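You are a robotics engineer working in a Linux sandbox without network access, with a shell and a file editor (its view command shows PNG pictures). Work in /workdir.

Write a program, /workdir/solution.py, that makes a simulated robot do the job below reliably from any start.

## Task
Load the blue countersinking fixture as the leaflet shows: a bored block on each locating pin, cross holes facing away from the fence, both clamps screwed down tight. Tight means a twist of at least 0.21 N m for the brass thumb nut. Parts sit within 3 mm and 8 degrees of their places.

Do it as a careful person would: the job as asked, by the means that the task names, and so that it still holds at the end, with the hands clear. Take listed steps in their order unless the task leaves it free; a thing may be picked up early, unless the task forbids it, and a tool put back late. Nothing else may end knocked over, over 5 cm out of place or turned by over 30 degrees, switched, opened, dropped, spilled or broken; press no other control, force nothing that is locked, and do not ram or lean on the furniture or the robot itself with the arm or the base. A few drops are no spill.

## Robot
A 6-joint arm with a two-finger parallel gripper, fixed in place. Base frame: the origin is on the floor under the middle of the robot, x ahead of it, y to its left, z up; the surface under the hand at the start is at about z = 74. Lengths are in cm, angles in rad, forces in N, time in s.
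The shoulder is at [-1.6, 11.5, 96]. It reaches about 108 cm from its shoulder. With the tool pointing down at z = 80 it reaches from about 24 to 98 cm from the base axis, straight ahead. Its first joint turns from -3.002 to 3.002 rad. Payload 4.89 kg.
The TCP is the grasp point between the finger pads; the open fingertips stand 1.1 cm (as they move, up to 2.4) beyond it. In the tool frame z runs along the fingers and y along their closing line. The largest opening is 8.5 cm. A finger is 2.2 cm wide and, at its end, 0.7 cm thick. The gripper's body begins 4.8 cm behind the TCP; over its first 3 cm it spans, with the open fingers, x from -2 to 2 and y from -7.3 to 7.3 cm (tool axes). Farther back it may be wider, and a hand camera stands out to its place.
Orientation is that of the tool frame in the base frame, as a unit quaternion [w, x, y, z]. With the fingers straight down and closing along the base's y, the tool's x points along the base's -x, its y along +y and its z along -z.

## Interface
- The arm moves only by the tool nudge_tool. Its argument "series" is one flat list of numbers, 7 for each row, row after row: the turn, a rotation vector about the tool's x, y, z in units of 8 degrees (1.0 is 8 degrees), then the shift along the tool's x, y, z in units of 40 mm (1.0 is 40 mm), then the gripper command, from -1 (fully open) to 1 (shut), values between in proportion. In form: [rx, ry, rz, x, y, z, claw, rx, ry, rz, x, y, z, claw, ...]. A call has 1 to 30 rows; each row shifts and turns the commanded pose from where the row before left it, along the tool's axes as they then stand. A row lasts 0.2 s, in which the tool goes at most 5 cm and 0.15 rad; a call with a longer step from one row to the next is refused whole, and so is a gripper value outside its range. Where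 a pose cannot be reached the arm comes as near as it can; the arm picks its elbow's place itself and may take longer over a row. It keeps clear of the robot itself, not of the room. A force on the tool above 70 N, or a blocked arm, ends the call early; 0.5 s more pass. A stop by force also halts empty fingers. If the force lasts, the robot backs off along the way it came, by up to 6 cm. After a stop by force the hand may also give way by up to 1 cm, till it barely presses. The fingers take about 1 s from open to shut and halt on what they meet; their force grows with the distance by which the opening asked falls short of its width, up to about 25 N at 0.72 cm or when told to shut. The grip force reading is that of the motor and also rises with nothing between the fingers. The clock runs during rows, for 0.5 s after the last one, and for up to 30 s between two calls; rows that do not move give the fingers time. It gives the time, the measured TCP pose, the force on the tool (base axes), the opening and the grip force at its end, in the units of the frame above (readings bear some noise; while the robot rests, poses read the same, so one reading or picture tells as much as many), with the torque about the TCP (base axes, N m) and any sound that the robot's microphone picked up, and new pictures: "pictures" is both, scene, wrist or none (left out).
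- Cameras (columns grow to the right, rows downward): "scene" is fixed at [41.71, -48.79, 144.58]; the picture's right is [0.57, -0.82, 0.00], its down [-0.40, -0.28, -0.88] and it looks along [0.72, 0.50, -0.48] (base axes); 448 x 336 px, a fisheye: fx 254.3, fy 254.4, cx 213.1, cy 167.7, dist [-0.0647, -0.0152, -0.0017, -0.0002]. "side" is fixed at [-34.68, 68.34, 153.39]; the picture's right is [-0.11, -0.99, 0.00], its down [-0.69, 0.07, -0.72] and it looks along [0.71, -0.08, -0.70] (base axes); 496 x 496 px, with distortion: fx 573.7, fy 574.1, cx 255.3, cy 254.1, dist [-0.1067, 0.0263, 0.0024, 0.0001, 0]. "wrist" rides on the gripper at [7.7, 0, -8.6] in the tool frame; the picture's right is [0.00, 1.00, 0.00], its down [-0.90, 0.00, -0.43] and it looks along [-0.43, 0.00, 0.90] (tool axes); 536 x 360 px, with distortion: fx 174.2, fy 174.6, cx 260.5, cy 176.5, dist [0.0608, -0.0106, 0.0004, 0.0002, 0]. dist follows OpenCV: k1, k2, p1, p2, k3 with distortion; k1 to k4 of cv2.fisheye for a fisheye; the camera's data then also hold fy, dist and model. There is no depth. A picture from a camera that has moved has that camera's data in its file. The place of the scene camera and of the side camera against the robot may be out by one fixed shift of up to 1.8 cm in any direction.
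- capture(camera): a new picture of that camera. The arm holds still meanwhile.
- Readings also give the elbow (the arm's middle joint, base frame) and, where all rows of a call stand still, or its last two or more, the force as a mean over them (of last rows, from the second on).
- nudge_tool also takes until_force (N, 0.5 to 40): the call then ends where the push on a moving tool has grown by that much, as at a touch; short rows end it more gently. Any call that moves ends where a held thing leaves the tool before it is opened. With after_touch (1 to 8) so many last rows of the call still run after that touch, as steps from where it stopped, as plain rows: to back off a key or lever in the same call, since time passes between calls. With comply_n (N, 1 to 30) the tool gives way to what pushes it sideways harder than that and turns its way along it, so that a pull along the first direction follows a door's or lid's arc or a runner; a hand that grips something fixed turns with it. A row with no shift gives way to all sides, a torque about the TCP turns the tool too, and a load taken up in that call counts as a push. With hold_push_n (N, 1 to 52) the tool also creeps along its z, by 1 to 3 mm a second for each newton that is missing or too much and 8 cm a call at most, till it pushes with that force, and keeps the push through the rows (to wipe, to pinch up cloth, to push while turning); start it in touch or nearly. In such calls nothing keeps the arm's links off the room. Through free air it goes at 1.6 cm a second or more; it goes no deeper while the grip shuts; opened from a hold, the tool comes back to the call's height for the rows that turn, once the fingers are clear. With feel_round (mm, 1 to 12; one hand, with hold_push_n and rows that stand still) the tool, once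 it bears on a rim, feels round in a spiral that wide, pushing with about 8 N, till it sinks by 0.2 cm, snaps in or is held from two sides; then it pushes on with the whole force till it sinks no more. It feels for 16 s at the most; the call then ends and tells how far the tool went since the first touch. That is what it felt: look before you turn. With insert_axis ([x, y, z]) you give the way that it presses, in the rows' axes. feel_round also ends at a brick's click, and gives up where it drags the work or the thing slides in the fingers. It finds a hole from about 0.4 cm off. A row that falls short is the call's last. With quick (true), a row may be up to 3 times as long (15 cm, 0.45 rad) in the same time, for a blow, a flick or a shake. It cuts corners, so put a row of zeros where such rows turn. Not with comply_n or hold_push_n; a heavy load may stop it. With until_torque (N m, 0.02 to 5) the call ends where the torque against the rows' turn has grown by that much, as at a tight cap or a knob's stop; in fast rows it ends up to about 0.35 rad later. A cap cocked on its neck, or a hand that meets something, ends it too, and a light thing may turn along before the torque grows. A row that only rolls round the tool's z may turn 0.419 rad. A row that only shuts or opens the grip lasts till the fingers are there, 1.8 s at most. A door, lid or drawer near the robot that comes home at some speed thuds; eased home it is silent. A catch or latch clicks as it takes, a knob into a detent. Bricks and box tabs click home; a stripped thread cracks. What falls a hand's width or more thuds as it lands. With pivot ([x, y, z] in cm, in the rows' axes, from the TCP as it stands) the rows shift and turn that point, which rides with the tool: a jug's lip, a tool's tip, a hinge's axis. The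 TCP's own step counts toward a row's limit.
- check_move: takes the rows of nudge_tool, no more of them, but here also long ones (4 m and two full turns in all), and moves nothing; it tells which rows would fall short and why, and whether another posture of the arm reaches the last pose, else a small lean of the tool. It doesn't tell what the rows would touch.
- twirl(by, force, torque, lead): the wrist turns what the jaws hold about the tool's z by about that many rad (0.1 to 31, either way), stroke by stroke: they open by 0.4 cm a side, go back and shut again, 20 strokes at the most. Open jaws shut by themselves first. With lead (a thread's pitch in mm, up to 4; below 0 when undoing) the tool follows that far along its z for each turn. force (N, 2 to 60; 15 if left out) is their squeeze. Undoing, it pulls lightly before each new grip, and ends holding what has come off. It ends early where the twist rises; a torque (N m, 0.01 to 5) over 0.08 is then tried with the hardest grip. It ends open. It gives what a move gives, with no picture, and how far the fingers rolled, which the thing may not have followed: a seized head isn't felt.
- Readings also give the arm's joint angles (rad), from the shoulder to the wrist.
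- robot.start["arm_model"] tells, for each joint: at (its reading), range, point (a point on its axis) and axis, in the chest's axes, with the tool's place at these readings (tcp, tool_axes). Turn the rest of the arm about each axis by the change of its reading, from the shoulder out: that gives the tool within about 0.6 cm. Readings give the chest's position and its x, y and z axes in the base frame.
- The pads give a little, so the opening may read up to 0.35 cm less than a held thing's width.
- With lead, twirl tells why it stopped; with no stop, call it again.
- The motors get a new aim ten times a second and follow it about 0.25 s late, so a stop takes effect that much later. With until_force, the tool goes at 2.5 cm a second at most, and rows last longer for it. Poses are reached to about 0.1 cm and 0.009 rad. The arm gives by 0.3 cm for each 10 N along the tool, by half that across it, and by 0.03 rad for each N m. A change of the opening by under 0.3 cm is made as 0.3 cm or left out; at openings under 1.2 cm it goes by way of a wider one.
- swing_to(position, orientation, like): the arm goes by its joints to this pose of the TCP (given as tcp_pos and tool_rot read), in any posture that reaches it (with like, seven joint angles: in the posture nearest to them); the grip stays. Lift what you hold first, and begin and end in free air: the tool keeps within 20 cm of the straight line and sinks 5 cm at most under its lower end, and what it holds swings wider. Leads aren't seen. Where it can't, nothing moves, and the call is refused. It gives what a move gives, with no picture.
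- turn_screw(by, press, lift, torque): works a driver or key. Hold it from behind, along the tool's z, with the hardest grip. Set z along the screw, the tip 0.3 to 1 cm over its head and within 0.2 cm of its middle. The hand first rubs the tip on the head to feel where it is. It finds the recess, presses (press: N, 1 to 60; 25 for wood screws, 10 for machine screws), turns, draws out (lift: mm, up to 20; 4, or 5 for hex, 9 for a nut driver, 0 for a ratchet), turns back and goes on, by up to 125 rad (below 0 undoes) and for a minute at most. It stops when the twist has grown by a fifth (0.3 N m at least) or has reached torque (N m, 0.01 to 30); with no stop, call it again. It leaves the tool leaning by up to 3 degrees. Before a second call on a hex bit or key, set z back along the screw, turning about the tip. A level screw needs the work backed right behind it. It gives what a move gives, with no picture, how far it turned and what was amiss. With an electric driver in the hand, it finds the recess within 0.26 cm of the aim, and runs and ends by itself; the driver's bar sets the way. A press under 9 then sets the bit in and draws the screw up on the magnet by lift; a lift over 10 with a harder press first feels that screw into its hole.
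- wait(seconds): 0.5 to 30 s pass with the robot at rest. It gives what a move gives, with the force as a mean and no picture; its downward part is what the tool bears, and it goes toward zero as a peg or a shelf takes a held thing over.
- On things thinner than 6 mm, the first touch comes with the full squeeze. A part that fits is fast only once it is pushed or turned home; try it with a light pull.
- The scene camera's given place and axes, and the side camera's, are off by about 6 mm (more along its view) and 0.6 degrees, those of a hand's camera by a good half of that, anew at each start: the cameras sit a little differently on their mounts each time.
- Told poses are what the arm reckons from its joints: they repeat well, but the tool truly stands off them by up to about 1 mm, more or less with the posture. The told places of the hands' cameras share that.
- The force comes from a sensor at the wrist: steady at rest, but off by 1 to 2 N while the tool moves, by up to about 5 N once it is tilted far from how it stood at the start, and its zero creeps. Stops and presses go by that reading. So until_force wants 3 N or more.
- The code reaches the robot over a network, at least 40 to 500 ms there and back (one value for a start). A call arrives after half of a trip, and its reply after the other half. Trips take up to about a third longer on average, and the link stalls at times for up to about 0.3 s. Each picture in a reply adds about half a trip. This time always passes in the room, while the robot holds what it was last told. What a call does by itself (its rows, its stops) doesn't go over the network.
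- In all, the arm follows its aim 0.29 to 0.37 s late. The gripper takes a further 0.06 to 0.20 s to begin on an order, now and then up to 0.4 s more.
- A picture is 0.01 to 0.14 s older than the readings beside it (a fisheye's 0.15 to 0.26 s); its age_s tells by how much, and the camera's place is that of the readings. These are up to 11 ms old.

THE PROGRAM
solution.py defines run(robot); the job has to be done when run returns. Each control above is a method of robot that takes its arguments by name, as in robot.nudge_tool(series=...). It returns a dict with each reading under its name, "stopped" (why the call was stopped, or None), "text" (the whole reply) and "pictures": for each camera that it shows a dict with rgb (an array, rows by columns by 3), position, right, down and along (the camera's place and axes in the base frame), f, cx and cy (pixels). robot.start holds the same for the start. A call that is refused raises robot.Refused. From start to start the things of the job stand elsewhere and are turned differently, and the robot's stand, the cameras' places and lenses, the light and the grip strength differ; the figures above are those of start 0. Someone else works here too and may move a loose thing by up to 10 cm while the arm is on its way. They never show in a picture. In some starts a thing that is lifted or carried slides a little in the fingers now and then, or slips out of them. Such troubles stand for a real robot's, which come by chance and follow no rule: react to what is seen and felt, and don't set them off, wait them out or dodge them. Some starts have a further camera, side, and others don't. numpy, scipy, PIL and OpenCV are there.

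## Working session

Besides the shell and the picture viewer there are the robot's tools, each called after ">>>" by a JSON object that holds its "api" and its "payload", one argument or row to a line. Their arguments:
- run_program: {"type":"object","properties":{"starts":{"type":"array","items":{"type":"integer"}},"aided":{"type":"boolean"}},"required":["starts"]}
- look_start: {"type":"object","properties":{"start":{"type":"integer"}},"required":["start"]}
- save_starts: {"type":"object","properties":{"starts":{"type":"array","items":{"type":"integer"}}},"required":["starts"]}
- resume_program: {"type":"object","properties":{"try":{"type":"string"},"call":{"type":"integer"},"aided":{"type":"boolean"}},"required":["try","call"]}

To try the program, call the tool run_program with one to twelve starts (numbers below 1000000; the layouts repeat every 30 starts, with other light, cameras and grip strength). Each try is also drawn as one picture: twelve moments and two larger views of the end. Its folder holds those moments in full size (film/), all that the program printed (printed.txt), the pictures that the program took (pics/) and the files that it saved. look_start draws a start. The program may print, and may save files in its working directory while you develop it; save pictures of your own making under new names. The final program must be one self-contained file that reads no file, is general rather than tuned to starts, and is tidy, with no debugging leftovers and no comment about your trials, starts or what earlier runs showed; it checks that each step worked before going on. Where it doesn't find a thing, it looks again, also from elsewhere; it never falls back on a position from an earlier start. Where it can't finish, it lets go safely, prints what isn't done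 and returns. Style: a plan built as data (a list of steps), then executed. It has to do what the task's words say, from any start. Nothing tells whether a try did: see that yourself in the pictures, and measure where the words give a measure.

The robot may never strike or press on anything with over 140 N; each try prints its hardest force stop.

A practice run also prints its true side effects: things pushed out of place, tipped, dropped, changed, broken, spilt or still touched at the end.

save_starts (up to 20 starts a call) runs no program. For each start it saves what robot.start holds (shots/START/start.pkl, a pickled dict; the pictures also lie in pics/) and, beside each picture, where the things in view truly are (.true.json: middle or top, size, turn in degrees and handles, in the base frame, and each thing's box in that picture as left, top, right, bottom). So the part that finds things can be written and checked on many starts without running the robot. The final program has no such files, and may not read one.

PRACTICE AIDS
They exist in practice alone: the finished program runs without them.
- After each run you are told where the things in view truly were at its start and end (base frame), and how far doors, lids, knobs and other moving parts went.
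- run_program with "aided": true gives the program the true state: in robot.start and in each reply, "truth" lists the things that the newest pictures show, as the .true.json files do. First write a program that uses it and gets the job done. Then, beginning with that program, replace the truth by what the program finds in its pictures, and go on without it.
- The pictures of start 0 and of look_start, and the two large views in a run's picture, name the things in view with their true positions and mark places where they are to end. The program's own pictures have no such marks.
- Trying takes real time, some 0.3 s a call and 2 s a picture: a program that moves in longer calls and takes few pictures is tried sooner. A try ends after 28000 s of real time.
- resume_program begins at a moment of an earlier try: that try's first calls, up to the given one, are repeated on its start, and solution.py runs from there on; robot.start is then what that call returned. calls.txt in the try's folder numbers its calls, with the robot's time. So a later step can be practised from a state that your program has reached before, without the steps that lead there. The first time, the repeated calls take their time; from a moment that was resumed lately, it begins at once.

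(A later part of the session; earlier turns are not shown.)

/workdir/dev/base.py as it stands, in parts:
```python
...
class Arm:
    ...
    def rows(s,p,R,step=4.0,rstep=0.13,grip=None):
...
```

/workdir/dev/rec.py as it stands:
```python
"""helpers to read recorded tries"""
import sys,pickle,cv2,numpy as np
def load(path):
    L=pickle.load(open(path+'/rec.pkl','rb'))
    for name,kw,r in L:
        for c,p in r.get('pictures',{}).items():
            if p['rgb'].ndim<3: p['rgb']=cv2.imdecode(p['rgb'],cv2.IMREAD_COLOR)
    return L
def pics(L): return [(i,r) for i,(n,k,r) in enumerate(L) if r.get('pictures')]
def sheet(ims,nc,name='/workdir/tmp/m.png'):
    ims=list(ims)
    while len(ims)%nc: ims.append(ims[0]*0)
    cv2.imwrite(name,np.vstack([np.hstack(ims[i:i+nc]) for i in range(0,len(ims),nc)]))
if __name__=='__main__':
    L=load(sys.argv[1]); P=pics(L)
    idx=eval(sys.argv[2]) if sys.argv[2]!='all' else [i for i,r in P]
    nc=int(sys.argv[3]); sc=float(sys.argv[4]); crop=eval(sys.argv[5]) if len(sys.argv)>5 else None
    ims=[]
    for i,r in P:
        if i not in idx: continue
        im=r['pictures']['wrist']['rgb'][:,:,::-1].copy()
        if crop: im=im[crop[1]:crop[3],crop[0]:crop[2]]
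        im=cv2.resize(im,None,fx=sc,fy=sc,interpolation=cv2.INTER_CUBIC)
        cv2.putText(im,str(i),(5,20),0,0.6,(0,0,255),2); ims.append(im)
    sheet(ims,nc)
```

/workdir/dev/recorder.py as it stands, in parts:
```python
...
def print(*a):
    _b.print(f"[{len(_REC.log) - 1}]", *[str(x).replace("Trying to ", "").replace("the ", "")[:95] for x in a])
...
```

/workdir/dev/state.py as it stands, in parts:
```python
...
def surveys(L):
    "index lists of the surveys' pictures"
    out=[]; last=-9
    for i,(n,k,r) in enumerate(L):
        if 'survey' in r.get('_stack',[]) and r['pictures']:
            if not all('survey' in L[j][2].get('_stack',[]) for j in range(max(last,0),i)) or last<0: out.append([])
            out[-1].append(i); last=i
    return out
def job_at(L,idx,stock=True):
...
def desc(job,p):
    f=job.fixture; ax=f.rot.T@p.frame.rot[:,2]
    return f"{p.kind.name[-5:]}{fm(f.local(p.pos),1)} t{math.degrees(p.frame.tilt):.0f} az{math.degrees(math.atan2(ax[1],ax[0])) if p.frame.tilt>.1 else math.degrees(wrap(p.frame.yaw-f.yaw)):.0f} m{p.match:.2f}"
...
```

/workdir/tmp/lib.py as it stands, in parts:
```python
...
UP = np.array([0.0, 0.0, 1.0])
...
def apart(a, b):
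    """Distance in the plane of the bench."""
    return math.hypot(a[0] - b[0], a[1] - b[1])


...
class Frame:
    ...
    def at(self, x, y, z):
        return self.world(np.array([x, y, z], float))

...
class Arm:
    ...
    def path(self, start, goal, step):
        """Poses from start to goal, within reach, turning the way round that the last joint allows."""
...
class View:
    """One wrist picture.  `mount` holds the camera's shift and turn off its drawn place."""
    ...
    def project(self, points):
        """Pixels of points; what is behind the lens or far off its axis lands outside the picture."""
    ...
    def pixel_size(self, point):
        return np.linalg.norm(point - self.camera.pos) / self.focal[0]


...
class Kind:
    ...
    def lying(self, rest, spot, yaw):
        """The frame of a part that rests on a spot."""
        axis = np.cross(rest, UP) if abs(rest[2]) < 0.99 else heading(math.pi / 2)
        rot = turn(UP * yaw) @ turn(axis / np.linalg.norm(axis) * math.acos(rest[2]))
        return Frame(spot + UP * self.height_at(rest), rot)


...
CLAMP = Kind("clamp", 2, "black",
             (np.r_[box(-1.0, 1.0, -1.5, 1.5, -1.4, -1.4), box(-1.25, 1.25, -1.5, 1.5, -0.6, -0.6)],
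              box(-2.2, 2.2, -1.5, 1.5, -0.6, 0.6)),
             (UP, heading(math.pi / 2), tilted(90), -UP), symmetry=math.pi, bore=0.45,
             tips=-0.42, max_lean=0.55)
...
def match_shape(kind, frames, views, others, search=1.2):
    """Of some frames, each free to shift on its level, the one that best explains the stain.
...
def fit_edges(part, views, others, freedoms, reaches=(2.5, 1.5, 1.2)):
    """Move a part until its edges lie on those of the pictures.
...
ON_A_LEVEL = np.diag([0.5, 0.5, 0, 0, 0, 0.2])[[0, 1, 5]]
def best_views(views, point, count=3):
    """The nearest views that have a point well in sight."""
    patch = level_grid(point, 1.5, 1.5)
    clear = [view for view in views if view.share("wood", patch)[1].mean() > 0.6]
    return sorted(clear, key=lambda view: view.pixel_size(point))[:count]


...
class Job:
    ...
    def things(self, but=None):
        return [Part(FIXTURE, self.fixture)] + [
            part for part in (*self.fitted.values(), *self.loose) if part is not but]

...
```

>>> {"api": "run_program", "payload": {
  "starts": [31,33,34,37,39,40,50,56,57,59,84,88],
  "aided": true
}}

```text
start 31: the program ran to its end; ended at 1324 s after 361 calls; force stops 0; side effects: none; picture: runs/023_start31/film.png
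truly, at the start (base frame, cm): locating pin middle [33.9, 59.4, 76.0], turned 118.0 degrees; bored steel block middle [22.2, 89.1, 75.8], turned 104.0 degrees; locating pin middle [11.2, 81.5, 76.0], turned -43.0 degrees; bored steel block middle [29.5, 84.1, 75.8], turned 139.0 degrees; locating pin middle [4.5, 67.4, 76.0], turned 40.0 degrees; bored steel block middle [6.0, 78.2, 75.8], turned 42.0 degrees; locating pin middle [43.8, 68.2, 76.0], turned 85.0 degrees; bored steel block middle [35.2, 79.2, 75.8], turned -92.0 degrees; bridge clamp middle [40.5, 45.5, 75.0], turned -47.0 degrees; thick washer middle [52.0, 58.7, 74.2], turned -79.0 degrees; bridge clamp middle [42.7, 53.6, 75.0], turned 21.0 degrees; thick washer middle [25.1, 47.9, 74.2], turned 68.0 degrees; brass thumb nut middle [47.9, 62.6, 74.8], turned -13.0 degrees; brass thumb nut middle [35.3, 53.9, 74.8], turned -129.0 degrees; locating pin stand middle [23.8, 62.0, 75.0], turned -45.0 degrees
truly, at the end (base frame, cm): locating pin middle [25.2, 78.3, 76.7], turned -165.0 degrees; bored steel block middle [25.2, 78.3, 78.8], turned -45.0 degrees; locating pin middle [30.0, 73.5, 76.7], turned 32.0 degrees; bored steel block middle [35.4, 68.2, 78.8], turned -45.0 degrees; locating pin middle [40.2, 63.4, 76.7], turned -78.0 degrees; bored steel block middle [29.9, 73.5, 78.8], turned -45.0 degrees; locating pin middle [35.4, 68.2, 76.7], turned 172.0 degrees; bored steel block middle [40.2, 63.4, 78.8], turned -45.0 degrees; bridge clamp middle [9.8, 69.9, 75.5], turned 45.0 degrees; thick washer middle [52.0, 58.7, 74.2], turned -79.0 degrees; bridge clamp middle [27.5, 75.9, 80.8], turned -45.0 degrees; thick washer middle [25.1, 47.9, 74.2], turned 68.0 degrees; brass thumb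 nut middle [47.9, 62.6, 74.8], turned -13.0 degrees; brass thumb nut middle [35.3, 53.8, 74.8], turned -130.0 degrees; locating pin stand middle [23.8, 62.0, 75.0], turned -45.0 degrees; black air line middle [-5.9, 91.6, 74.3]
[20] fit locating pin at -10.6 cm: locating pin is no longer where it was
[169] fit bored block at +3.8 cm: arm was stopped: stopped in row 4: held thing left tool; commanded 
[201] fit clamp at -7.2 cm: arm was stopped: stopped in row 10: held thing left tool; commanded pose 
[229] fit clamp at +7.2 cm: clamp does not go on
[245] fit clamp at +7.2 cm: clamp was not gripped
[269] fit clamp at +7.2 cm: clamp is no longer where it was
[287] fit clamp at +7.2 cm: clamp is no longer where it was
[305] fit clamp at +7.2 cm: clamp is no longer where it was
[323] fit clamp at +7.2 cm: clamp is no longer where it was
[341] fit clamp at +7.2 cm: clamp is no longer where it was
[359] fit clamp at +7.2 cm: clamp is no longer where it was
[359] Stopped: could not fit clamp at +7.2 cm. Not done: fit clamp at +7.2 cm; fit washer at -7.2 cm;
cpu 149

start 33: the program ran to its end; ended at 942 s after 307 calls; force stops 0; side effects: none; picture: runs/023_start33/film.png
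truly, at the start (base frame, cm): locating pin middle [31.9, 58.6, 76.0], turned 92.0 degrees; bored steel block middle [28.8, 97.9, 75.8], turned 66.0 degrees; locating pin middle [8.6, 82.2, 76.0], turned 28.0 degrees; bored steel block middle [18.7, 83.1, 75.8], turned 44.0 degrees; locating pin middle [34.7, 90.6, 75.2], turned -143.0 degrees; bored steel block middle [13.4, 90.8, 75.8], turned 21.0 degrees; locating pin middle [54.4, 52.9, 76.0], turned 98.0 degrees; bored steel block middle [13.2, 75.4, 75.8], turned 35.0 degrees; bridge clamp middle [24.1, 73.8, 75.0], turned -158.0 degrees; thick washer middle [49.9, 78.8, 74.2], turned 129.0 degrees; bridge clamp middle [35.6, 51.8, 75.0], turned -124.0 degrees; thick washer middle [48.6, 49.7, 74.2], turned 38.0 degrees; brass thumb nut middle [53.9, 59.6, 74.8], turned 151.0 degrees; brass thumb nut middle [56.0, 69.4, 74.8], turned 64.0 degrees; locating pin stand middle [34.4, 65.5, 75.0], turned -45.0 degrees
truly, at the end (base frame, cm): locating pin middle [46.0, 71.7, 76.7], turned -180.0 degrees; bored steel block middle [50.8, 66.9, 78.8], turned -45.0 degrees; locating pin middle [35.8, 81.9, 76.7], turned 82.0 degrees; bored steel block middle [35.8, 81.9, 78.8], turned -45.0 degrees; locating pin middle [50.8, 66.9, 76.7], turned 38.0 degrees; bored steel block middle [40.6, 77.1, 78.8], turned -45.0 degrees; locating pin middle [40.6, 77.1, 76.7], turned -158.0 degrees; bored steel block middle [46.0, 71.7, 78.8], turned -45.0 degrees; bridge clamp middle [48.4, 69.3, 80.8], turned 135.0 degrees; thick washer middle [38.3, 79.4, 82.0], turned -173.0 degrees; bridge clamp middle [38.3, 79.5, 80.8], turned -45.0 degrees; thick washer middle [48.4, 69.3, 82.0], turned -9.0 degrees; brass thumb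 nut middle [38.2, 79.5, 83.1], turned -177.0 degrees; brass thumb nut middle [48.4, 69.3, 83.1], turned 170.0 degrees; locating pin stand middle [34.4, 65.5, 75.0], turned -45.0 degrees; fixture leaflet middle [65.6, 88.0, 87.3], turned -42.0 degrees
[64] fit locating pin at +10.6 cm: arm was stopped: stopped in row 4: held thing left tool; commande
cpu 65

start 34: the program ran to its end; ended at 846 s after 296 calls; force stops 0; side effects: none; picture: runs/023_start34/film.png
truly, at the start (base frame, cm): locating pin middle [81.3, 51.5, 76.0], turned -81.0 degrees; bored steel block middle [83.6, 44.2, 75.8], turned -65.0 degrees; locating pin middle [66.6, 42.0, 76.0], turned 13.0 degrees; bored steel block middle [71.2, 48.3, 75.8], turned 26.0 degrees; locating pin middle [86.2, 34.2, 76.0], turned 53.0 degrees; bored steel block middle [56.8, 30.9, 75.8], turned 56.0 degrees; locating pin middle [61.3, 42.6, 76.0], turned 86.0 degrees; bored steel block middle [58.0, 56.4, 75.8], turned 5.0 degrees; bridge clamp middle [85.8, 22.1, 75.0], turned -125.0 degrees; thick washer middle [84.1, 16.4, 74.2], turned 84.0 degrees; bridge clamp middle [67.7, 11.3, 75.0], turned 168.0 degrees; thick washer middle [87.9, 31.7, 74.2], turned 147.0 degrees; brass thumb nut middle [65.4, 2.3, 74.8], turned -66.0 degrees; brass thumb nut middle [87.1, 0.2, 74.8], turned -92.0 degrees; steel axle middle [64.2, -36.5, 78.4], turned -90.0 degrees; flanged bush middle [72.7, -35.0, 76.3], turned -90.0 degrees
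truly, at the end (base frame, cm): locating pin middle [78.2, 23.2, 76.7], turned -22.0 degrees; bored steel block middle [78.2, 16.5, 78.8], turned -90.0 degrees; locating pin middle [78.2, 30.9, 76.7], turned 83.0 degrees; bored steel block middle [78.2, 37.7, 78.8], turned -90.0 degrees; locating pin middle [78.2, 37.7, 76.7], turned 128.0 degrees; bored steel block middle [78.2, 23.2, 78.8], turned -90.0 degrees; locating pin middle [78.2, 16.4, 76.7], turned -168.0 degrees; bored steel block middle [78.2, 30.9, 78.8], turned -91.0 degrees; bridge clamp middle [78.3, 19.9, 80.8], turned -90.0 degrees; thick washer middle [78.2, 19.8, 82.0], turned 68.0 degrees; bridge clamp middle [78.2, 34.3, 80.8], turned 90.0 degrees; thick washer middle [78.2, 34.3, 82.0], turned 146.0 degrees; brass thumb nut middle [78.2, 34.2, 83.1], turned 67.0 degrees; brass thumb nut middle [78.2, 19.8, 83.1], turned 22.0 degrees; locating pin stand middle [65.7, 27.0, 75.0], turned -90.0 degrees; fixture leaflet middle [102.7, 26.9, 87.3], turned -94.0 degrees
[31] fit locating pin at -3.8 cm: locating pin was not gripped
cpu 51

start 37: the program ran to its end; ended at 866 s after 324 calls; force stops 0; side effects: none; picture: runs/023_start37/film.png
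truly, at the start (base frame, cm): locating pin middle [33.4, 46.6, 76.0], turned 92.0 degrees; bored steel block middle [7.4, 77.6, 75.8], turned 125.0 degrees; locating pin middle [41.7, 49.4, 76.0], turned 155.0 degrees; bored steel block middle [11.8, 65.0, 75.8], turned 138.0 degrees; locating pin middle [6.3, 63.4, 76.0], turned -133.0 degrees; bored steel block middle [-4.7, 84.6, 75.8], turned 131.0 degrees; locating pin middle [-0.2, 77.9, 76.0], turned -110.0 degrees; bored steel block middle [31.6, 58.2, 75.8], turned 121.0 degrees; bridge clamp middle [14.0, 81.5, 75.0], turned -105.0 degrees; thick washer middle [30.5, 41.3, 74.2], turned 145.0 degrees; bridge clamp middle [26.7, 53.6, 75.0], turned -8.0 degrees; thick washer middle [52.7, 63.0, 74.2], turned -138.0 degrees; brass thumb nut middle [16.9, 59.2, 74.8], turned -35.0 degrees; brass thumb nut middle [33.4, 79.0, 74.8], turned -158.0 degrees
truly, at the end (base frame, cm): locating pin middle [21.7, 81.9, 76.7], turned 180.0 degrees; bored steel block middle [26.5, 77.1, 78.8], turned -45.0 degrees; locating pin middle [26.5, 77.1, 76.7], turned -116.0 degrees; bored steel block middle [21.7, 81.9, 78.8], turned -45.0 degrees; locating pin middle [36.6, 66.9, 76.7], turned -56.0 degrees; bored steel block middle [31.8, 71.7, 78.8], turned -45.0 degrees; locating pin middle [31.8, 71.7, 76.7], turned -21.0 degrees; bored steel block middle [36.6, 66.9, 78.8], turned -45.0 degrees; bridge clamp middle [34.2, 69.3, 80.8], turned 135.0 degrees; thick washer middle [34.1, 69.3, 82.0], turned 90.0 degrees; bridge clamp middle [24.0, 79.4, 80.8], turned -45.0 degrees; thick washer middle [24.1, 79.5, 82.0], turned -80.0 degrees; brass thumb nut middle [24.0, 79.5, 83.1], turned 63.0 degrees; brass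 thumb nut middle [34.2, 69.3, 83.1], turned -43.0 degrees; locating pin stand middle [20.3, 65.5, 75.0], turned -45.0 degrees; fixture leaflet middle [49.1, 87.2, 87.3], turned -48.0 degrees
[60] fit bored block at -10.6 cm: arm was stopped: stopped in row 4: held thing left tool; commanded
cpu 37

start 39: the program ran to its end; ended at 740 s after 279 calls; force stops 0; side effects: none; picture: runs/023_start39/film.png
truly, at the start (base frame, cm): locating pin middle [54.7, 65.5, 76.0], turned 3.0 degrees; bored steel block middle [13.2, 75.9, 75.8], turned -145.0 degrees; locating pin middle [48.7, 75.2, 76.0], turned -138.0 degrees; bored steel block middle [27.2, 88.7, 75.8], turned -57.0 degrees; locating pin middle [21.0, 78.7, 76.0], turned -53.0 degrees; bored steel block middle [14.2, 85.4, 75.8], turned 114.0 degrees; locating pin middle [59.4, 70.2, 76.0], turned -11.0 degrees; bored steel block middle [33.9, 47.3, 75.8], turned -12.0 degrees; bridge clamp middle [16.4, 66.0, 75.0], turned 3.0 degrees; thick washer middle [27.9, 74.3, 74.2], turned -120.0 degrees; bridge clamp middle [42.4, 76.7, 75.0], turned -35.0 degrees; thick washer middle [51.2, 69.4, 74.2], turned -163.0 degrees; brass thumb nut middle [39.2, 62.5, 74.8], turned 33.0 degrees; brass thumb nut middle [55.8, 52.7, 74.8], turned 124.0 degrees; locating pin stand middle [27.4, 65.5, 75.0], turned -45.0 degrees
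truly, at the end (base frame, cm): locating pin middle [28.7, 81.9, 76.7], turned 93.0 degrees; bored steel block middle [38.9, 71.7, 78.8], turned -45.0 degrees; locating pin middle [38.9, 71.7, 76.7], turned -49.0 degrees; bored steel block middle [43.7, 66.9, 78.8], turned -45.0 degrees; locating pin middle [43.7, 66.9, 76.7], turned 7.0 degrees; bored steel block middle [33.5, 77.1, 78.8], turned -45.0 degrees; locating pin middle [33.5, 77.1, 76.7], turned 78.0 degrees; bored steel block middle [28.7, 81.9, 78.8], turned -45.0 degrees; bridge clamp middle [31.1, 79.5, 80.8], turned 135.0 degrees; thick washer middle [41.3, 69.3, 82.0], turned -179.0 degrees; bridge clamp middle [41.3, 69.3, 80.8], turned -45.0 degrees; thick washer middle [31.0, 79.4, 82.0], turned -101.0 degrees; brass thumb nut middle [41.3, 69.3, 83.1], turned 138.0 degrees; brass thumb nut middle [31.1, 79.5, 83.1], turned -110.0 degrees; locating pin stand middle [27.4, 65.5, 75.0], turned -45.0 degrees; fixture leaflet middle [45.7, 96.6, 87.3], turned -44.0 degrees
cpu 30

start 40: the program ran to its end; ended at 851 s after 308 calls; force stops 0; side effects: none; picture: runs/023_start40/film.png
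truly, at the start (base frame, cm): locating pin middle [32.4, 92.5, 76.0], turned 152.0 degrees; bored steel block middle [25.4, 89.6, 75.8], turned -80.0 degrees; locating pin middle [0.0, 81.1, 76.0], turned -15.0 degrees; bored steel block middle [20.0, 83.7, 75.8], turned 156.0 degrees; locating pin middle [40.1, 79.0, 76.0], turned -163.0 degrees; bored steel block middle [17.3, 77.0, 75.8], turned 33.0 degrees; locating pin middle [48.9, 75.7, 76.0], turned -129.0 degrees; bored steel block middle [40.2, 50.0, 75.8], turned 131.0 degrees; bridge clamp middle [9.1, 72.0, 75.0], turned 48.0 degrees; thick washer middle [55.0, 59.5, 74.2], turned -176.0 degrees; bridge clamp middle [47.0, 47.7, 75.0], turned -170.0 degrees; thick washer middle [29.9, 53.0, 74.2], turned -98.0 degrees; brass thumb nut middle [46.0, 54.9, 74.8], turned 51.0 degrees; brass thumb nut middle [61.5, 63.2, 74.8], turned -151.0 degrees; locating pin stand middle [27.4, 65.5, 75.0], turned -45.0 degrees
truly, at the end (base frame, cm): locating pin middle [38.9, 71.7, 76.7], turned -131.0 degrees; bored steel block middle [38.9, 71.7, 78.8], turned -45.0 degrees; locating pin middle [28.7, 81.9, 76.7], turned 30.0 degrees; bored steel block middle [43.7, 67.0, 78.8], turned -45.0 degrees; locating pin middle [33.5, 77.1, 76.7], turned -77.0 degrees; bored steel block middle [28.7, 81.9, 78.8], turned -45.0 degrees; locating pin middle [43.7, 66.9, 76.7], turned 27.0 degrees; bored steel block middle [33.5, 77.1, 78.8], turned -45.0 degrees; bridge clamp middle [41.3, 69.3, 80.8], turned -44.0 degrees; thick washer middle [41.3, 69.3, 82.0], turned 124.0 degrees; bridge clamp middle [31.0, 79.5, 80.8], turned 135.0 degrees; thick washer middle [31.0, 79.5, 82.0], turned -42.0 degrees; brass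 thumb nut middle [31.1, 79.5, 83.1], turned 164.0 degrees; brass thumb nut middle [41.3, 69.3, 83.1], turned -50.0 degrees; locating pin stand middle [27.4, 65.5, 75.0], turned -45.0 degrees; fixture leaflet middle [58.8, 87.0, 87.3], turned -46.0 degrees
[22] fit locating pin at -10.6 cm: locating pin was not gripped
cpu 52

start 50: the program ran to its end; ended at 819 s after 292 calls; force stops 0; side effects: none; picture: runs/023_start50/film.png
truly, at the start (base frame, cm): locating pin middle [65.2, 29.4, 76.0], turned -128.0 degrees; bored steel block middle [65.2, 48.1, 75.8], turned -125.0 degrees; locating pin middle [51.0, 25.8, 76.0], turned 111.0 degrees; bored steel block middle [61.4, 15.8, 75.8], turned -21.0 degrees; locating pin middle [60.9, 6.9, 76.0], turned 38.0 degrees; bored steel block middle [53.2, 62.8, 75.8], turned -60.0 degrees; locating pin middle [84.9, 35.0, 76.0], turned 86.0 degrees; bored steel block middle [82.9, 52.4, 75.8], turned -153.0 degrees; bridge clamp middle [84.7, 20.9, 75.0], turned -101.0 degrees; thick washer middle [75.9, 16.6, 74.2], turned -132.0 degrees; bridge clamp middle [85.9, 8.2, 75.0], turned 10.0 degrees; thick washer middle [52.7, 17.4, 74.2], turned 125.0 degrees; brass thumb nut middle [82.3, 27.6, 74.8], turned 24.0 degrees; brass thumb nut middle [50.9, 4.3, 74.8], turned 35.0 degrees
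truly, at the end (base frame, cm): locating pin middle [73.2, 42.6, 76.7], turned -56.0 degrees; bored steel block middle [73.2, 28.2, 78.8], turned -90.0 degrees; locating pin middle [73.2, 28.2, 76.7], turned -175.0 degrees; bored steel block middle [73.2, 35.8, 78.8], turned -89.0 degrees; locating pin middle [73.2, 21.4, 76.7], turned 144.0 degrees; bored steel block middle [73.1, 42.6, 78.8], turned -90.0 degrees; locating pin middle [73.2, 35.8, 76.7], turned 161.0 degrees; bored steel block middle [73.2, 21.4, 78.8], turned -90.0 degrees; bridge clamp middle [73.3, 24.8, 80.8], turned -90.0 degrees; thick washer middle [73.3, 24.8, 82.0], turned -147.0 degrees; bridge clamp middle [73.2, 39.2, 80.8], turned 90.0 degrees; thick washer middle [73.2, 39.3, 82.0], turned -174.0 degrees; brass thumb nut middle [73.2, 24.8, 83.1], turned 118.0 degrees; brass thumb nut middle [73.2, 39.2, 83.1], turned 169.0 degrees; locating pin stand middle [60.7, 32.0, 75.0], turned -90.0 degrees; fixture leaflet middle [98.5, 34.4, 87.3], turned -90.0 degrees
cpu 32

start 56: the program ran to its end; ended at 1123 s after 338 calls; force stops 0; side effects: none; picture: runs/023_start56/film.png
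truly, at the start (base frame, cm): locating pin middle [43.3, 89.3, 76.0], turned -30.0 degrees; bored steel block middle [18.1, 92.5, 75.8], turned -110.0 degrees; locating pin middle [31.2, 74.4, 75.2], turned 129.0 degrees; bored steel block middle [28.2, 87.7, 75.8], turned -141.0 degrees; locating pin middle [38.0, 90.6, 76.0], turned -12.0 degrees; bored steel block middle [23.2, 67.5, 75.8], turned -126.0 degrees; locating pin middle [16.6, 72.6, 76.0], turned 105.0 degrees; bored steel block middle [32.0, 56.1, 75.8], turned -130.0 degrees; bridge clamp middle [51.9, 78.9, 75.0], turned -90.0 degrees; thick washer middle [36.8, 50.5, 74.2], turned 142.0 degrees; bridge clamp middle [53.4, 46.7, 75.0], turned -31.0 degrees; thick washer middle [51.5, 59.8, 74.2], turned -92.0 degrees; brass thumb nut middle [68.8, 62.3, 74.8], turned 75.0 degrees; brass thumb nut middle [56.8, 65.8, 74.8], turned -63.0 degrees; locating pin stand middle [34.4, 65.5, 75.0], turned -45.0 degrees
truly, at the end (base frame, cm): locating pin middle [46.0, 71.7, 76.7], turned -77.0 degrees; bored steel block middle [50.8, 66.9, 78.8], turned -45.0 degrees; locating pin middle [50.8, 66.9, 76.7], turned -35.0 degrees; bored steel block middle [46.0, 71.8, 78.8], turned -45.0 degrees; locating pin middle [40.6, 77.1, 76.7], turned 47.0 degrees; bored steel block middle [40.6, 77.1, 78.8], turned -45.0 degrees; locating pin middle [35.8, 81.9, 76.7], turned 162.0 degrees; bored steel block middle [35.8, 81.9, 78.8], turned -44.0 degrees; bridge clamp middle [48.4, 69.3, 80.8], turned -45.0 degrees; thick washer middle [38.3, 79.5, 82.0], turned -157.0 degrees; bridge clamp middle [38.3, 79.5, 80.8], turned -45.0 degrees; thick washer middle [48.5, 69.3, 82.0], turned -139.0 degrees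; brass thumb nut middle [38.2, 79.5, 83.1], turned -154.0 degrees; brass thumb nut middle [48.4, 69.3, 83.1], turned -76.0 degrees; locating pin stand middle [34.4, 65.5, 75.0], turned -45.0 degrees; fixture leaflet middle [61.2, 92.3, 87.3], turned -45.0 degrees
[64] fit locating pin at +10.6 cm: arm was stopped: stopped in row 4: held thing left tool; commande
[77] fit locating pin at +10.6 cm: arm was stopped: stopped in row 4: held thing left tool; commande
cpu 83

start 57: the program ran to its end; ended at 954 s after 362 calls; force stops 0; side effects: none; picture: runs/023_start57/film.png
truly, at the start (base frame, cm): locating pin middle [49.5, 52.5, 75.2], turned -139.0 degrees; bored steel block middle [24.1, 87.7, 75.8], turned -79.0 degrees; locating pin middle [36.6, 82.5, 76.0], turned -114.0 degrees; bored steel block middle [13.6, 69.7, 75.8], turned -135.0 degrees; locating pin middle [50.0, 49.3, 76.0], turned -179.0 degrees; bored steel block middle [10.1, 75.9, 75.8], turned -63.0 degrees; locating pin middle [6.3, 69.1, 76.0], turned -76.0 degrees; bored steel block middle [41.5, 74.2, 75.8], turned 150.0 degrees; bridge clamp middle [57.3, 55.3, 75.0], turned -102.0 degrees; thick washer middle [51.7, 43.3, 74.2], turned 75.0 degrees; bridge clamp middle [43.7, 45.3, 75.0], turned 173.0 degrees; thick washer middle [25.5, 51.1, 74.2], turned 125.0 degrees; brass thumb nut middle [48.6, 68.9, 74.8], turned 82.0 degrees; brass thumb nut middle [39.1, 55.7, 74.8], turned -130.0 degrees; locating pin stand middle [27.4, 58.5, 75.0], turned -45.0 degrees
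truly, at the end (base frame, cm): locating pin middle [43.7, 59.8, 76.7], turned 27.0 degrees; bored steel block middle [43.7, 59.9, 78.8], turned -44.0 degrees; locating pin middle [28.7, 74.8, 76.7], turned -39.0 degrees; bored steel block middle [38.8, 64.6, 78.8], turned -45.0 degrees; locating pin middle [33.5, 70.0, 76.7], turned -77.0 degrees; bored steel block middle [33.5, 70.1, 78.8], turned -44.0 degrees; locating pin middle [38.9, 64.6, 76.7], turned 12.0 degrees; bored steel block middle [28.7, 74.8, 78.8], turned -44.0 degrees; bridge clamp middle [31.1, 72.4, 80.8], turned -44.0 degrees; thick washer middle [31.2, 72.4, 82.0], turned 151.0 degrees; bridge clamp middle [41.3, 62.2, 80.8], turned 135.0 degrees; thick washer middle [41.2, 62.2, 82.0], turned 52.0 degrees; brass thumb nut middle [31.1, 72.4, 83.1], turned -172.0 degrees; brass thumb nut middle [41.3, 62.2, 83.1], turned -31.0 degrees; locating pin stand middle [27.4, 58.5, 75.0], turned -45.0 degrees; fixture leaflet middle [51.5, 86.8, 87.3], turned -47.0 degrees
[81] fit bored block at -3.8 cm: bored block is no longer where it was
cpu 47

start 59: the program ran to its end; ended at 843 s after 292 calls; force stops 0; side effects: none; picture: runs/023_start59/film.png
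truly, at the start (base frame, cm): locating pin middle [34.4, 87.1, 76.0], turned -121.0 degrees; bored steel block middle [2.3, 82.6, 75.8], turned 124.0 degrees; locating pin middle [24.9, 89.8, 76.0], turned -175.0 degrees; bored steel block middle [10.8, 92.4, 75.8], turned -134.0 degrees; locating pin middle [16.1, 76.1, 76.0], turned -168.0 degrees; bored steel block middle [-8.9, 91.7, 75.8], turned 139.0 degrees; locating pin middle [24.8, 70.3, 75.2], turned -50.0 degrees; bored steel block middle [8.0, 69.1, 75.8], turned -43.0 degrees; bridge clamp middle [25.5, 48.1, 75.0], turned 146.0 degrees; thick washer middle [37.6, 55.7, 74.2], turned -106.0 degrees; bridge clamp middle [35.3, 49.3, 75.0], turned 152.0 degrees; thick washer middle [29.6, 56.8, 74.2], turned -2.0 degrees; brass thumb nut middle [28.3, 84.4, 74.8], turned -4.0 degrees; brass thumb nut middle [12.9, 61.3, 74.8], turned 45.0 degrees; locating pin stand middle [16.7, 69.1, 75.0], turned -45.0 degrees
truly, at the end (base frame, cm): locating pin middle [28.3, 75.3, 76.7], turned -33.0 degrees; bored steel block middle [22.9, 80.6, 78.8], turned -44.0 degrees; locating pin middle [22.9, 80.6, 76.7], turned -115.0 degrees; bored steel block middle [33.1, 70.4, 78.8], turned -44.0 degrees; locating pin middle [18.1, 85.4, 76.7], turned -107.0 degrees; bored steel block middle [28.3, 75.3, 78.8], turned -44.0 degrees; locating pin middle [33.1, 70.4, 76.7], turned 103.0 degrees; bored steel block middle [18.1, 85.4, 78.8], turned -45.0 degrees; bridge clamp middle [20.5, 83.1, 80.8], turned 135.0 degrees; thick washer middle [20.4, 83.0, 82.0], turned -49.0 degrees; bridge clamp middle [30.6, 72.9, 80.8], turned 136.0 degrees; thick washer middle [30.7, 72.8, 82.0], turned -74.0 degrees;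 brass thumb nut middle [30.7, 72.8, 83.1], turned 114.0 degrees; brass thumb nut middle [20.5, 83.0, 83.1], turned 141.0 degrees; locating pin stand middle [16.7, 69.1, 75.0], turned -45.0 degrees; fixture leaflet middle [44.5, 95.3, 87.3], turned -45.0 degrees
cpu 43

start 84: the program ran to its end; ended at 1034 s after 306 calls; force stops 0; side effects: none; picture: runs/023_start84/film.png
truly, at the start (base frame, cm): locating pin middle [56.2, 62.8, 76.0], turned 21.0 degrees; bored steel block middle [19.0, 70.0, 75.8], turned 132.0 degrees; locating pin middle [51.9, 63.7, 75.2], turned -48.0 degrees; bored steel block middle [9.1, 79.4, 75.8], turned 79.0 degrees; locating pin middle [37.1, 40.8, 76.0], turned 33.0 degrees; bored steel block middle [8.3, 69.1, 75.8], turned -121.0 degrees; locating pin middle [38.8, 78.1, 76.0], turned 46.0 degrees; bored steel block middle [27.7, 78.5, 75.8], turned 57.0 degrees; bridge clamp middle [62.1, 51.0, 75.0], turned -51.0 degrees; thick washer middle [47.8, 70.9, 74.2], turned 96.0 degrees; bridge clamp middle [51.5, 47.6, 75.0], turned 12.0 degrees; thick washer middle [34.7, 35.4, 74.2], turned -111.0 degrees; brass thumb nut middle [42.0, 36.4, 74.8], turned 151.0 degrees; brass thumb nut middle [47.5, 43.2, 74.8], turned 33.0 degrees; steel axle middle [74.7, 9.0, 78.4], turned -45.0 degrees; steel axle middle [77.6, 6.2, 78.4], turned -45.0 degrees
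truly, at the end (base frame, cm): locating pin middle [32.2, 71.3, 76.7], turned 113.0 degrees; bored steel block middle [42.4, 61.1, 78.8], turned -45.0 degrees; locating pin middle [42.4, 61.1, 76.7], turned -162.0 degrees; bored steel block middle [32.3, 71.2, 78.8], turned -44.0 degrees; locating pin middle [37.1, 66.5, 76.7], turned 139.0 degrees; bored steel block middle [37.0, 66.5, 78.8], turned -45.0 degrees; locating pin middle [47.2, 56.3, 76.7], turned -101.0 degrees; bored steel block middle [47.2, 56.2, 78.8], turned -45.0 degrees; bridge clamp middle [34.7, 68.8, 80.8], turned -45.0 degrees; thick washer middle [44.9, 58.7, 82.0], turned 37.0 degrees; bridge clamp middle [44.9, 58.6, 80.8], turned -45.0 degrees; thick washer middle [34.7, 68.8, 82.0], turned -34.0 degrees; brass thumb nut middle [34.7, 68.9, 83.1], turned -78.0 degrees; brass thumb nut middle [44.8, 58.7, 83.1], turned 154.0 degrees; locating pin stand middle [30.9, 54.9, 75.0], turned -45.0 degrees; fixture leaflet middle [57.7, 81.7, 87.3], turned -45.0 degrees
[32] fit locating pin at -3.8 cm: arm was stopped: stopped in row 4: held thing left tool; commanded
cpu 68

start 88: the program ran to its end; ended at 779 s after 271 calls; force stops 0; side effects: none; picture: runs/023_start88/film.png
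truly, at the start (base frame, cm): locating pin middle [23.7, 63.6, 76.0], turned 44.0 degrees; bored steel block middle [7.2, 86.6, 75.8], turned 63.0 degrees; locating pin middle [41.5, 65.0, 76.0], turned -17.0 degrees; bored steel block middle [34.2, 74.9, 75.8], turned 100.0 degrees; locating pin middle [5.5, 69.7, 76.0], turned -24.0 degrees; bored steel block middle [5.0, 79.1, 75.8], turned 58.0 degrees; locating pin middle [24.1, 85.4, 76.0], turned -17.0 degrees; bored steel block middle [-1.9, 84.7, 75.8], turned 110.0 degrees; bridge clamp middle [0.0, 74.1, 75.0], turned -14.0 degrees; thick washer middle [33.6, 50.7, 74.2], turned 116.0 degrees; bridge clamp middle [3.3, 64.2, 75.0], turned 50.0 degrees; thick washer middle [30.4, 39.4, 74.2], turned -12.0 degrees; brass thumb nut middle [39.2, 48.3, 74.8], turned 27.0 degrees; brass thumb nut middle [43.1, 59.6, 74.8], turned 123.0 degrees; steel axle middle [60.6, 16.1, 78.4], turned -45.0 degrees; steel axle middle [63.4, 13.2, 78.4], turned -45.0 degrees
truly, at the end (base frame, cm): locating pin middle [28.3, 68.2, 76.7], turned 120.0 degrees; bored steel block middle [18.2, 78.4, 78.8], turned -45.0 degrees; locating pin middle [33.1, 63.4, 76.7], turned 74.0 degrees; bored steel block middle [33.1, 63.4, 78.8], turned -45.0 degrees; locating pin middle [18.1, 78.4, 76.7], turned 34.0 degrees; bored steel block middle [28.3, 68.2, 78.8], turned -45.0 degrees; locating pin middle [22.9, 73.5, 76.7], turned 44.0 degrees; bored steel block middle [22.9, 73.6, 78.8], turned -45.0 degrees; bridge clamp middle [20.6, 76.0, 80.8], turned -45.0 degrees; thick washer middle [30.8, 65.7, 82.0], turned 85.0 degrees; bridge clamp middle [30.7, 65.7, 80.8], turned -45.0 degrees; thick washer middle [20.6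, 76.0, 82.0], turned 47.0 degrees; brass thumb nut middle [20.5, 75.9, 83.1], turned 154.0 degrees; brass thumb nut middle [30.7, 65.8, 83.1], turned -117.0 degrees; locating pin stand middle [16.8, 62.0, 75.0], turned -45.0 degrees; fixture leaflet middle [43.5, 88.8, 87.3], turned -45.0 degrees
cpu 29
```

```bash
cd /workdir && python3 dev/log.py 023_start31 199 290 | grep -v survey | cut -c1-170; python3 dev/log.py 023_start34 29 31 | cut -c1-150; python3 dev/log.py 023_start40 20 22 | cut -c1-150
```

```text
-- fit the clamp at -7.2 cm
199 744s fit.fetch.pick (23.52 -12.29 3.12) y87 l0 w5.95 F(0 -0 1) Tz0.00   clamp(23.4 -12.4 1.0) y-2 t0
200 746s fit.fetch.pick (23.51 -12.30 3.12) y87 l0 w4.39 F(0 -0 1) Tz0.00   clamp(23.4 -12.4 1.0) y-3 t0
201 749s fit.lower_onto (0.03 -2.83 12.81) y89 l0 w0.00 F(0 -0 0) Tz-0.01 P row 10: the held thing left the tool 
202 751s withdraw (0.03 -2.83 12.81) y89 l-0 w0.82 F(0 -0 0) Tz-0.01  
203 752s withdraw (0.02 -2.82 17.82) y89 l-0 w0.82 F(0 -0 -0) Tz-0.01  
204 755s inspect (-7.22 -3.00 13.07) y90 l17 w0.82 F(0 0 0) Tz-0.01 P  
211 786s fit.fetch.confirm (19.25 -5.25 8.12) y156 l0 w5.98 F(0 0 1) Tz0.02 P   clamp(19.3 -5.1 1.0) y66 t0
212 789s fit.fetch.pick (19.24 -5.08 3.18) y157 l0 w5.98 F(0 0 1) Tz0.01   clamp(19.3 -5.1 1.0) y66 t0
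213 791s fit.fetch.pick (19.24 -5.08 3.18) y157 l0 w4.39 F(-0 0 1) Tz0.02   clamp(19.3 -5.1 1.0) y67 t0
214 795s fit.lower_onto (-7.22 0.05 14.34) y90 l0 w4.39 F(0 0 -1) Tz0.00 P   clamp(-7.2 0.0 11.9) y-0 t0
215 797s fit.lower_onto (-7.24 0.08 12.75) y90 l0 w4.39 F(0 -0 -0) Tz0.01   clamp(-7.2 0.1 10.3) y-0 t0
216 804s fit.lower_onto.press_to (-7.24 0.04 9.23) y90 l0 w4.39 F(1 0 1) Tz0.01 row 28: FORCE  clamp(-7.2 -0.0 6.8) y-0 t0
217 805s fit.let_go (-7.24 0.04 9.24) y90 l0 w5.17 F(0 0 1) Tz0.01   clamp(-7.2 -0.0 6.8) y-0 t0
218 807s fit.rise (-7.25 0.04 17.58) y90 l0 w5.17 F(0 -0 -0) Tz-0.01   clamp(-7.2 -0.0 6.8) y-0 t0
219 810s inspect (-7.21 -2.99 13.01) y90 l17 w5.17 F(0 0 0) Tz-0.02 P   clamp(-7.2 -0.0 6.8) y-0 t0
-- fit the clamp at +7.2 cm
220 814s fit.fetch.confirm (11.32 -10.99 8.39) y173 l19 w6.05 F(1 0 1) Tz0.01 P   clamp(10.9 -10.9 1.8) y81 t136
221 818s fit.fetch.pick (11.26 -10.88 3.48) y167 l19 w6.05 F(1 0 0) Tz0.02   clamp(10.9 -10.9 1.8) y81 t136
222 820s fit.fetch.pick (11.26 -10.88 3.43) y167 l19 w4.39 F(1 -0 1) Tz0.02   clamp(10.8 -10.8 1.8) y77 t137
223 824s fit.lower_onto (7.17 -0.04 14.70) y90 l19 w4.39 F(1 -0 -2) Tz0.00 P   clamp(7.1 0.4 13.0) y1 t137
224 826s fit.lower_onto (7.15 -0.11 13.02) y90 l19 w4.39 F(0 -0 -1) Tz0.01   clamp(7.2 0.4 11.4) y1 t137
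225 829s fit.lower_onto.press_to (7.17 0.03 11.98) y90 l19 w4.39 F(2 1 0) Tz0.02 row 11: FORCE  clamp(7.1 0.6 10.3) y1 t138
226 834s fit.feel_for_hole (7.19 0.22 11.22) y90 l19 w4.39 F(1 0 1) Tz0.00 row 4: it sank and bears again, or is held from two sides  clamp(7.2 0.8 9.6) y1 t138
227 835s fit.press_to (7.19 0.22 11.22) y90 l19 w4.39 F(1 1 1) Tz0.00 row 5: FORCE  clamp(7.2 0.8 9.6) y1 t138
228 841s fit.feel_for_hole (7.28 0.19 11.25) y90 l20 w4.39 F(2 2 -2) Tz-0.01 row 4: it sank and bears again, or is held from two sides  clamp(7.3 0.7 9.6) y1 t138
229 842s fit.press_to (7.26 0.20 11.25) y90 l20 w4.39 F(1 1 0) Tz-0.01 row 5: FORCE  clamp(7.3 0.7 9.6) y1 t138
230 844s withdraw (7.25 0.17 16.24) y90 l20 w4.39 F(0 0 -2) Tz-0.02   clamp(7.3 0.7 14.6) y1 t138
231 847s withdraw.set_down (-15.17 -11.07 8.44) y135 l19 w4.39 F(1 0 -1) Tz0.01   clamp(-15.5 -10.7 6.8) y45 t137
232 850s withdraw.set_down (-15.18 -11.14 4.92) y135 l19 w4.39 F(1 0 -1) Tz0.00   clamp(-15.5 -10.8 3.2) y45 t137
233 854s withdraw.set_down (-15.18 -11.06 3.44) y135 l19 w4.39 F(1 0 1) Tz0.01 row 20: FORCE  clamp(-15.5 -10.7 1.8) y45 t137
234 856s withdraw.set_down.let_go (-15.18 -11.06 3.44) y135 l19 w6.05 F(1 0 -0) Tz0.01   clamp(-14.7 -11.6 1.0) y45 t180
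235 857s withdraw.set_down.rise (-15.19 -11.08 8.40) y135 l19 w6.05 F(1 0 -0) Tz-0.03   clamp(-14.7 -11.6 1.0) y45 t180
236 861s inspect (7.22 -3.03 13.03) y90 l17 w6.05 F(0 0 -0) Tz-0.02 P  
243 890s fit.fetch.confirm (-14.90 -11.81 8.14) y126 l0 w6.05 F(0 0 1) Tz0.02 P   clamp(-14.7 -11.6 1.0) y45 t180
244 894s fit.fetch.pick (-14.69 -11.63 3.15) y130 l0 w6.05 F(0 0 1) Tz0.01   clamp(-14.7 -11.6 1.0) y45 t180
245 896s fit.fetch.pick (-14.70 -11.55 3.55) y130 l0 w2.45 F(-0 -2 8) Tz-0.01   clamp(-14.8 -11.5 1.0) y40 t180
246 898s withdraw (-14.70 -11.55 3.55) y130 l0 w3.20 F(-0 -0 0) Tz0.00  
247 900s withdraw (-14.71 -11.58 8.18) y130 l0 w3.20 F(1 0 -0) Tz-0.02  
248 904s inspect (7.20 -3.01 12.98) y90 l17 w3.20 F(0 0 -0) Tz-0.03 P  
255 933s fit.fetch.confirm (-14.12 -12.34 7.59) y130 l35 w5.98 F(1 -0 0) Tz0.02 P  
256 937s fit.fetch.pick (-14.05 -12.32 2.57) y130 l35 w5.98 F(1 -0 -0) Tz0.03  
257 939s fit.fetch.pick (-14.05 -12.32 2.57) y130 l35 w4.39 F(1 0 0) Tz0.02   clamp(-14.8 -11.5 1.0) y40 t180
258 944s fit.fetch.set_down (-17.16 -16.78 7.54) y-180 l-55 w4.39 F(-2 -1 -1) Tz0.38   clamp(-15.5 -16.8 6.5) y90 t90
259 947s fit.fetch.set_down (-17.16 -16.75 3.98) y-180 l-55 w4.39 F(-2 -1 -1) Tz0.34   clamp(-15.6 -16.7 2.9) y90 t90
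260 951s fit.fetch.set_down (-17.12 -16.73 2.57) y-180 l-55 w4.39 F(-1 -1 1) Tz0.33 row 18: FORCE  clamp(-15.5 -16.8 1.5) y90 t90
261 952s fit.fetch.set_down.let_go (-17.13 -16.72 2.57) y-180 l-55 w6.05 F(-2 -1 1) Tz0.36   clamp(-15.5 -16.8 1.5) y90 t90
262 954s fit.fetch.set_down.rise (-17.13 -16.75 7.51) y-180 l-55 w6.05 F(-2 -2 0) Tz0.35   clamp(-15.5 -16.8 1.5) y90 t90
269 986s fit.fetch.confirm (-13.85 -16.70 7.93) y-180 l40 w6.05 F(1 0 1) Tz0.06 P   clamp(-15.5 -16.8 1.5) y90 t90
270 988s withdraw (-13.86 -16.71 7.93) y-180 l40 w6.83 F(1 0 1) Tz0.06   clamp(-15.5 -16.8 1.5) y90 t90
271 990s withdraw (-13.88 -16.72 12.86) y-180 l40 w6.83 F(1 0 0) Tz0.02   clamp(-15.5 -16.8 1.5) y90 t90
272 994s inspect (7.18 -2.97 12.99) y90 l17 w6.83 F(0 -0 -0) Tz-0.02 P  
287 1054s fit.fetch.confirm (-13.99 -16.76 7.93) y180 l40 w6.05 F(1 0 1) Tz-0.01 P   clamp(-15.5 -16.8 1.5) y90 t90
288 1056s withdraw (-13.99 -16.76 7.92) y180 l40 w6.94 F(1 0 1) Tz0.00   clamp(-15.5 -16.8 1.5) y90 t90
289 1057s withdraw (-13.93 -16.79 12.87) y180 l40 w6.94 F(1 0 0) Tz-0.01   clamp(-15.5 -16.8 1.5) y90 t90
290 1062s inspect (7.21 -3.03 12.98) y90 l17 w6.94 F(0 -0 0) Tz-0.02 P  
-- fit the locating pin at -3.8 cm
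29 100s fit.fetch.confirm (-15.60 -16.87 10.00) y121 l0 w2.83 F(0 -0 0) Tz0.01 P  ng pin(-15.6 -16.9 2.0) y176 t0
30 103s fit.fetch.pick (-15.58 -16.86 4.97) y122 l0 w2.83 F(1 0 -0) Tz0.01  
31 104s fit.fetch.pick (-15.58 -16.85 4.97) y122 l0 w0.00 F(1 0 -0) Tz0.00  
-- fit the locating pin at -10.6 cm
20 73s fit.fetch.confirm (8.10 9.76 10.02) y93 l0 w2.88 F(-0 0 1) Tz0.02 P  ng pin(8.0 9.9 2.0) y-84 t0
21 76s fit.fetch.pick (8.14 9.93 5.01) y94 l0 w2.88 F(-1 0 1) Tz0.00  
22 77s fit.fetch.pick (8.14 9.93 5.01) y94 l0 w0.00 F(-1 0 1) Tz-0.01  
```

```bash
cd /workdir && cat > tmp/t10.py <<'EOF'
import sys; sys.path[:0]=['/workdir/dev']
from state import *
L=load('runs/023_start31'); S=surveys(L); rows=[]
def fits(kind,spot,views,others):
    out=[]
    for rest in kind.rests:
        span = kind.symmetry if abs(rest[2]) > 0.99 else 2 * math.pi
        frames = [kind.lying(rest, spot, yaw) for yaw in np.arange(0, span or 0.1, math.pi / 18)]
        part = match_shape(kind, frames, views, others)
        if part:
            p, edges = fit_edges(part, views, others, ON_A_LEVEL); out.append((p,part.match,edges))
    return out
for first,conf,xy in ((205,220,(10.9,-10.9)),(237,243,(-14.7,-11.6)),(263,269,(-15.5,-16.8))):
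    idx=next(s for s in S if first in s); job=job_at(L,idx)
    spot=job.fixture.at(*xy,0); part=min(job.loose,key=lambda p:apart(p.pos,spot)); print('survey:',desc(job,part))
    others=job.things(but=part); cv=View(L[conf][2],job.mount); bv=best_views(job.views,spot+UP)
    for nm,views in (('far',bv),('close',[cv]),('both',[cv]+bv[:2])):
        print('  ',nm,' | '.join(f'{desc(job,p)[5:-6]} {m:.2f}x{e:.2f}' for p,m,e in fits(CLAMP,spot,views,others)))
    tiles=[]
    for v in [cv]+bv:
        c=v.project(spot+UP); r=3.6/v.pixel_size(spot)
        t=cv2.getRectSubPix(v.rgb,(int(2*r),int(2*r)),tuple(map(float,c))); tiles.append(cv2.resize(255*(np.clip(t,0,255)/255)**0.7,(260,260),interpolation=cv2.INTER_CUBIC))
    rows.append(np.hstack(tiles))
cv2.imwrite('tmp/pics.png',np.vstack(rows)[...,::-1])
EOF
python3 tmp/t10.py
```

```text
survey: clamp(11.2 -11.0 1.4) t0 az83 m0.30
   far (11.3 -11.0 1.4) t0 az84 0.69x0.46 | (11.2 -10.9 1.5) t90 az-5 0.73x0.32 | (10.9 -10.9 2.2) t90 az-11 0.69x0.31 | (11.4 -10.8 0.6) t180 az-155 0.71x0.32
   close (11.9 -10.7 1.4) t0 az-160 0.70x0.32 | (12.6 -10.8 1.5) t90 az-61 0.69x0.30 | (12.4 -10.9 2.2) t90 az117 0.58x0.24 | (11.1 -10.9 0.6) t180 az-143 0.74x0.26
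   both (11.2 -10.9 1.4) t0 az79 0.65x0.36 | (11.3 -10.9 1.5) t90 az-20 0.65x0.37 | (10.8 -11.4 2.2) t90 az-15 0.56x0.24 | (11.3 -10.8 0.6) t180 az-145 0.70x0.28
survey: clamp(-14.9 -11.8 1.4) t0 az-143 m0.31
   far (-14.9 -11.8 1.4) t0 az-143 0.71x0.47 | (-14.5 -12.1 1.5) t90 az-47 0.73x0.35 | (-14.7 -11.9 2.2) t90 az-41 0.72x0.31 | (-14.8 -11.6 0.6) t180 az-137 0.71x0.55
   close (-14.7 -11.6 1.4) t0 az41 0.72x0.39 | (-14.3 -12.0 1.5) t90 az-42 0.81x0.46 | (-14.6 -12.5 2.2) t90 az-37 0.75x0.43 | (-14.7 -11.5 0.6) t180 az47 0.78x0.45
   both (-14.8 -11.7 1.4) t0 az47 0.74x0.37 | (-14.3 -11.9 1.5) t90 az-45 0.79x0.36 | (-14.8 -11.9 2.2) t90 az-44 0.71x0.32 | (-14.8 -11.6 0.6) t180 az43 0.78x0.51
survey: clamp(-15.1 -16.7 1.5) t90 az0 m0.38
   far (-15.7 -16.8 1.4) t0 az91 0.50x0.42 | (-15.1 -16.7 1.5) t90 az0 0.61x0.63 | (-15.6 -17.1 2.2) t90 az-162 0.57x0.21 | (-15.6 -16.8 0.6) t180 az90 0.51x0.31
   close (-16.9 -16.5 1.4) t0 az70 0.49x0.30 | (-15.3 -16.2 1.5) t90 az84 0.37x0.26 | (-14.3 -16.9 2.2) t90 az-98 0.33x0.25 | (-17.3 -16.6 0.6) t180 az-166 0.41x0.31
   both (-16.4 -16.7 1.4) t0 az-178 0.42x0.28 | (-15.1 -16.7 1.5) t90 az1 0.49x0.59 | (-15.3 -16.9 2.2) t90 az3 0.41x0.17 | (-17.4 -16.8 0.6) t180 az-178 0.34x0.19Traceback (most recent call last):
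  File "/workdir/tmp/t10.py", line 24, in <module>
    cv2.imwrite('tmp/pics.png',np.vstack(rows)[...,::-1])
                               ~~~~~~~~~^^^^^^
    return _nx.concatenate(arrs, 0, dtype=dtype, casting=casting)
           ~~~~~~~~~~~~~~~^^^^^^^^^^^^^^^^^^^^^^^^^^^^^^^^^^^^^^^
ValueError: all the input array dimensions except for the concatenation axis must match exactly, but along dimension 1, the array at index 0 has size 1040 and the array at index 2 has size 780
```

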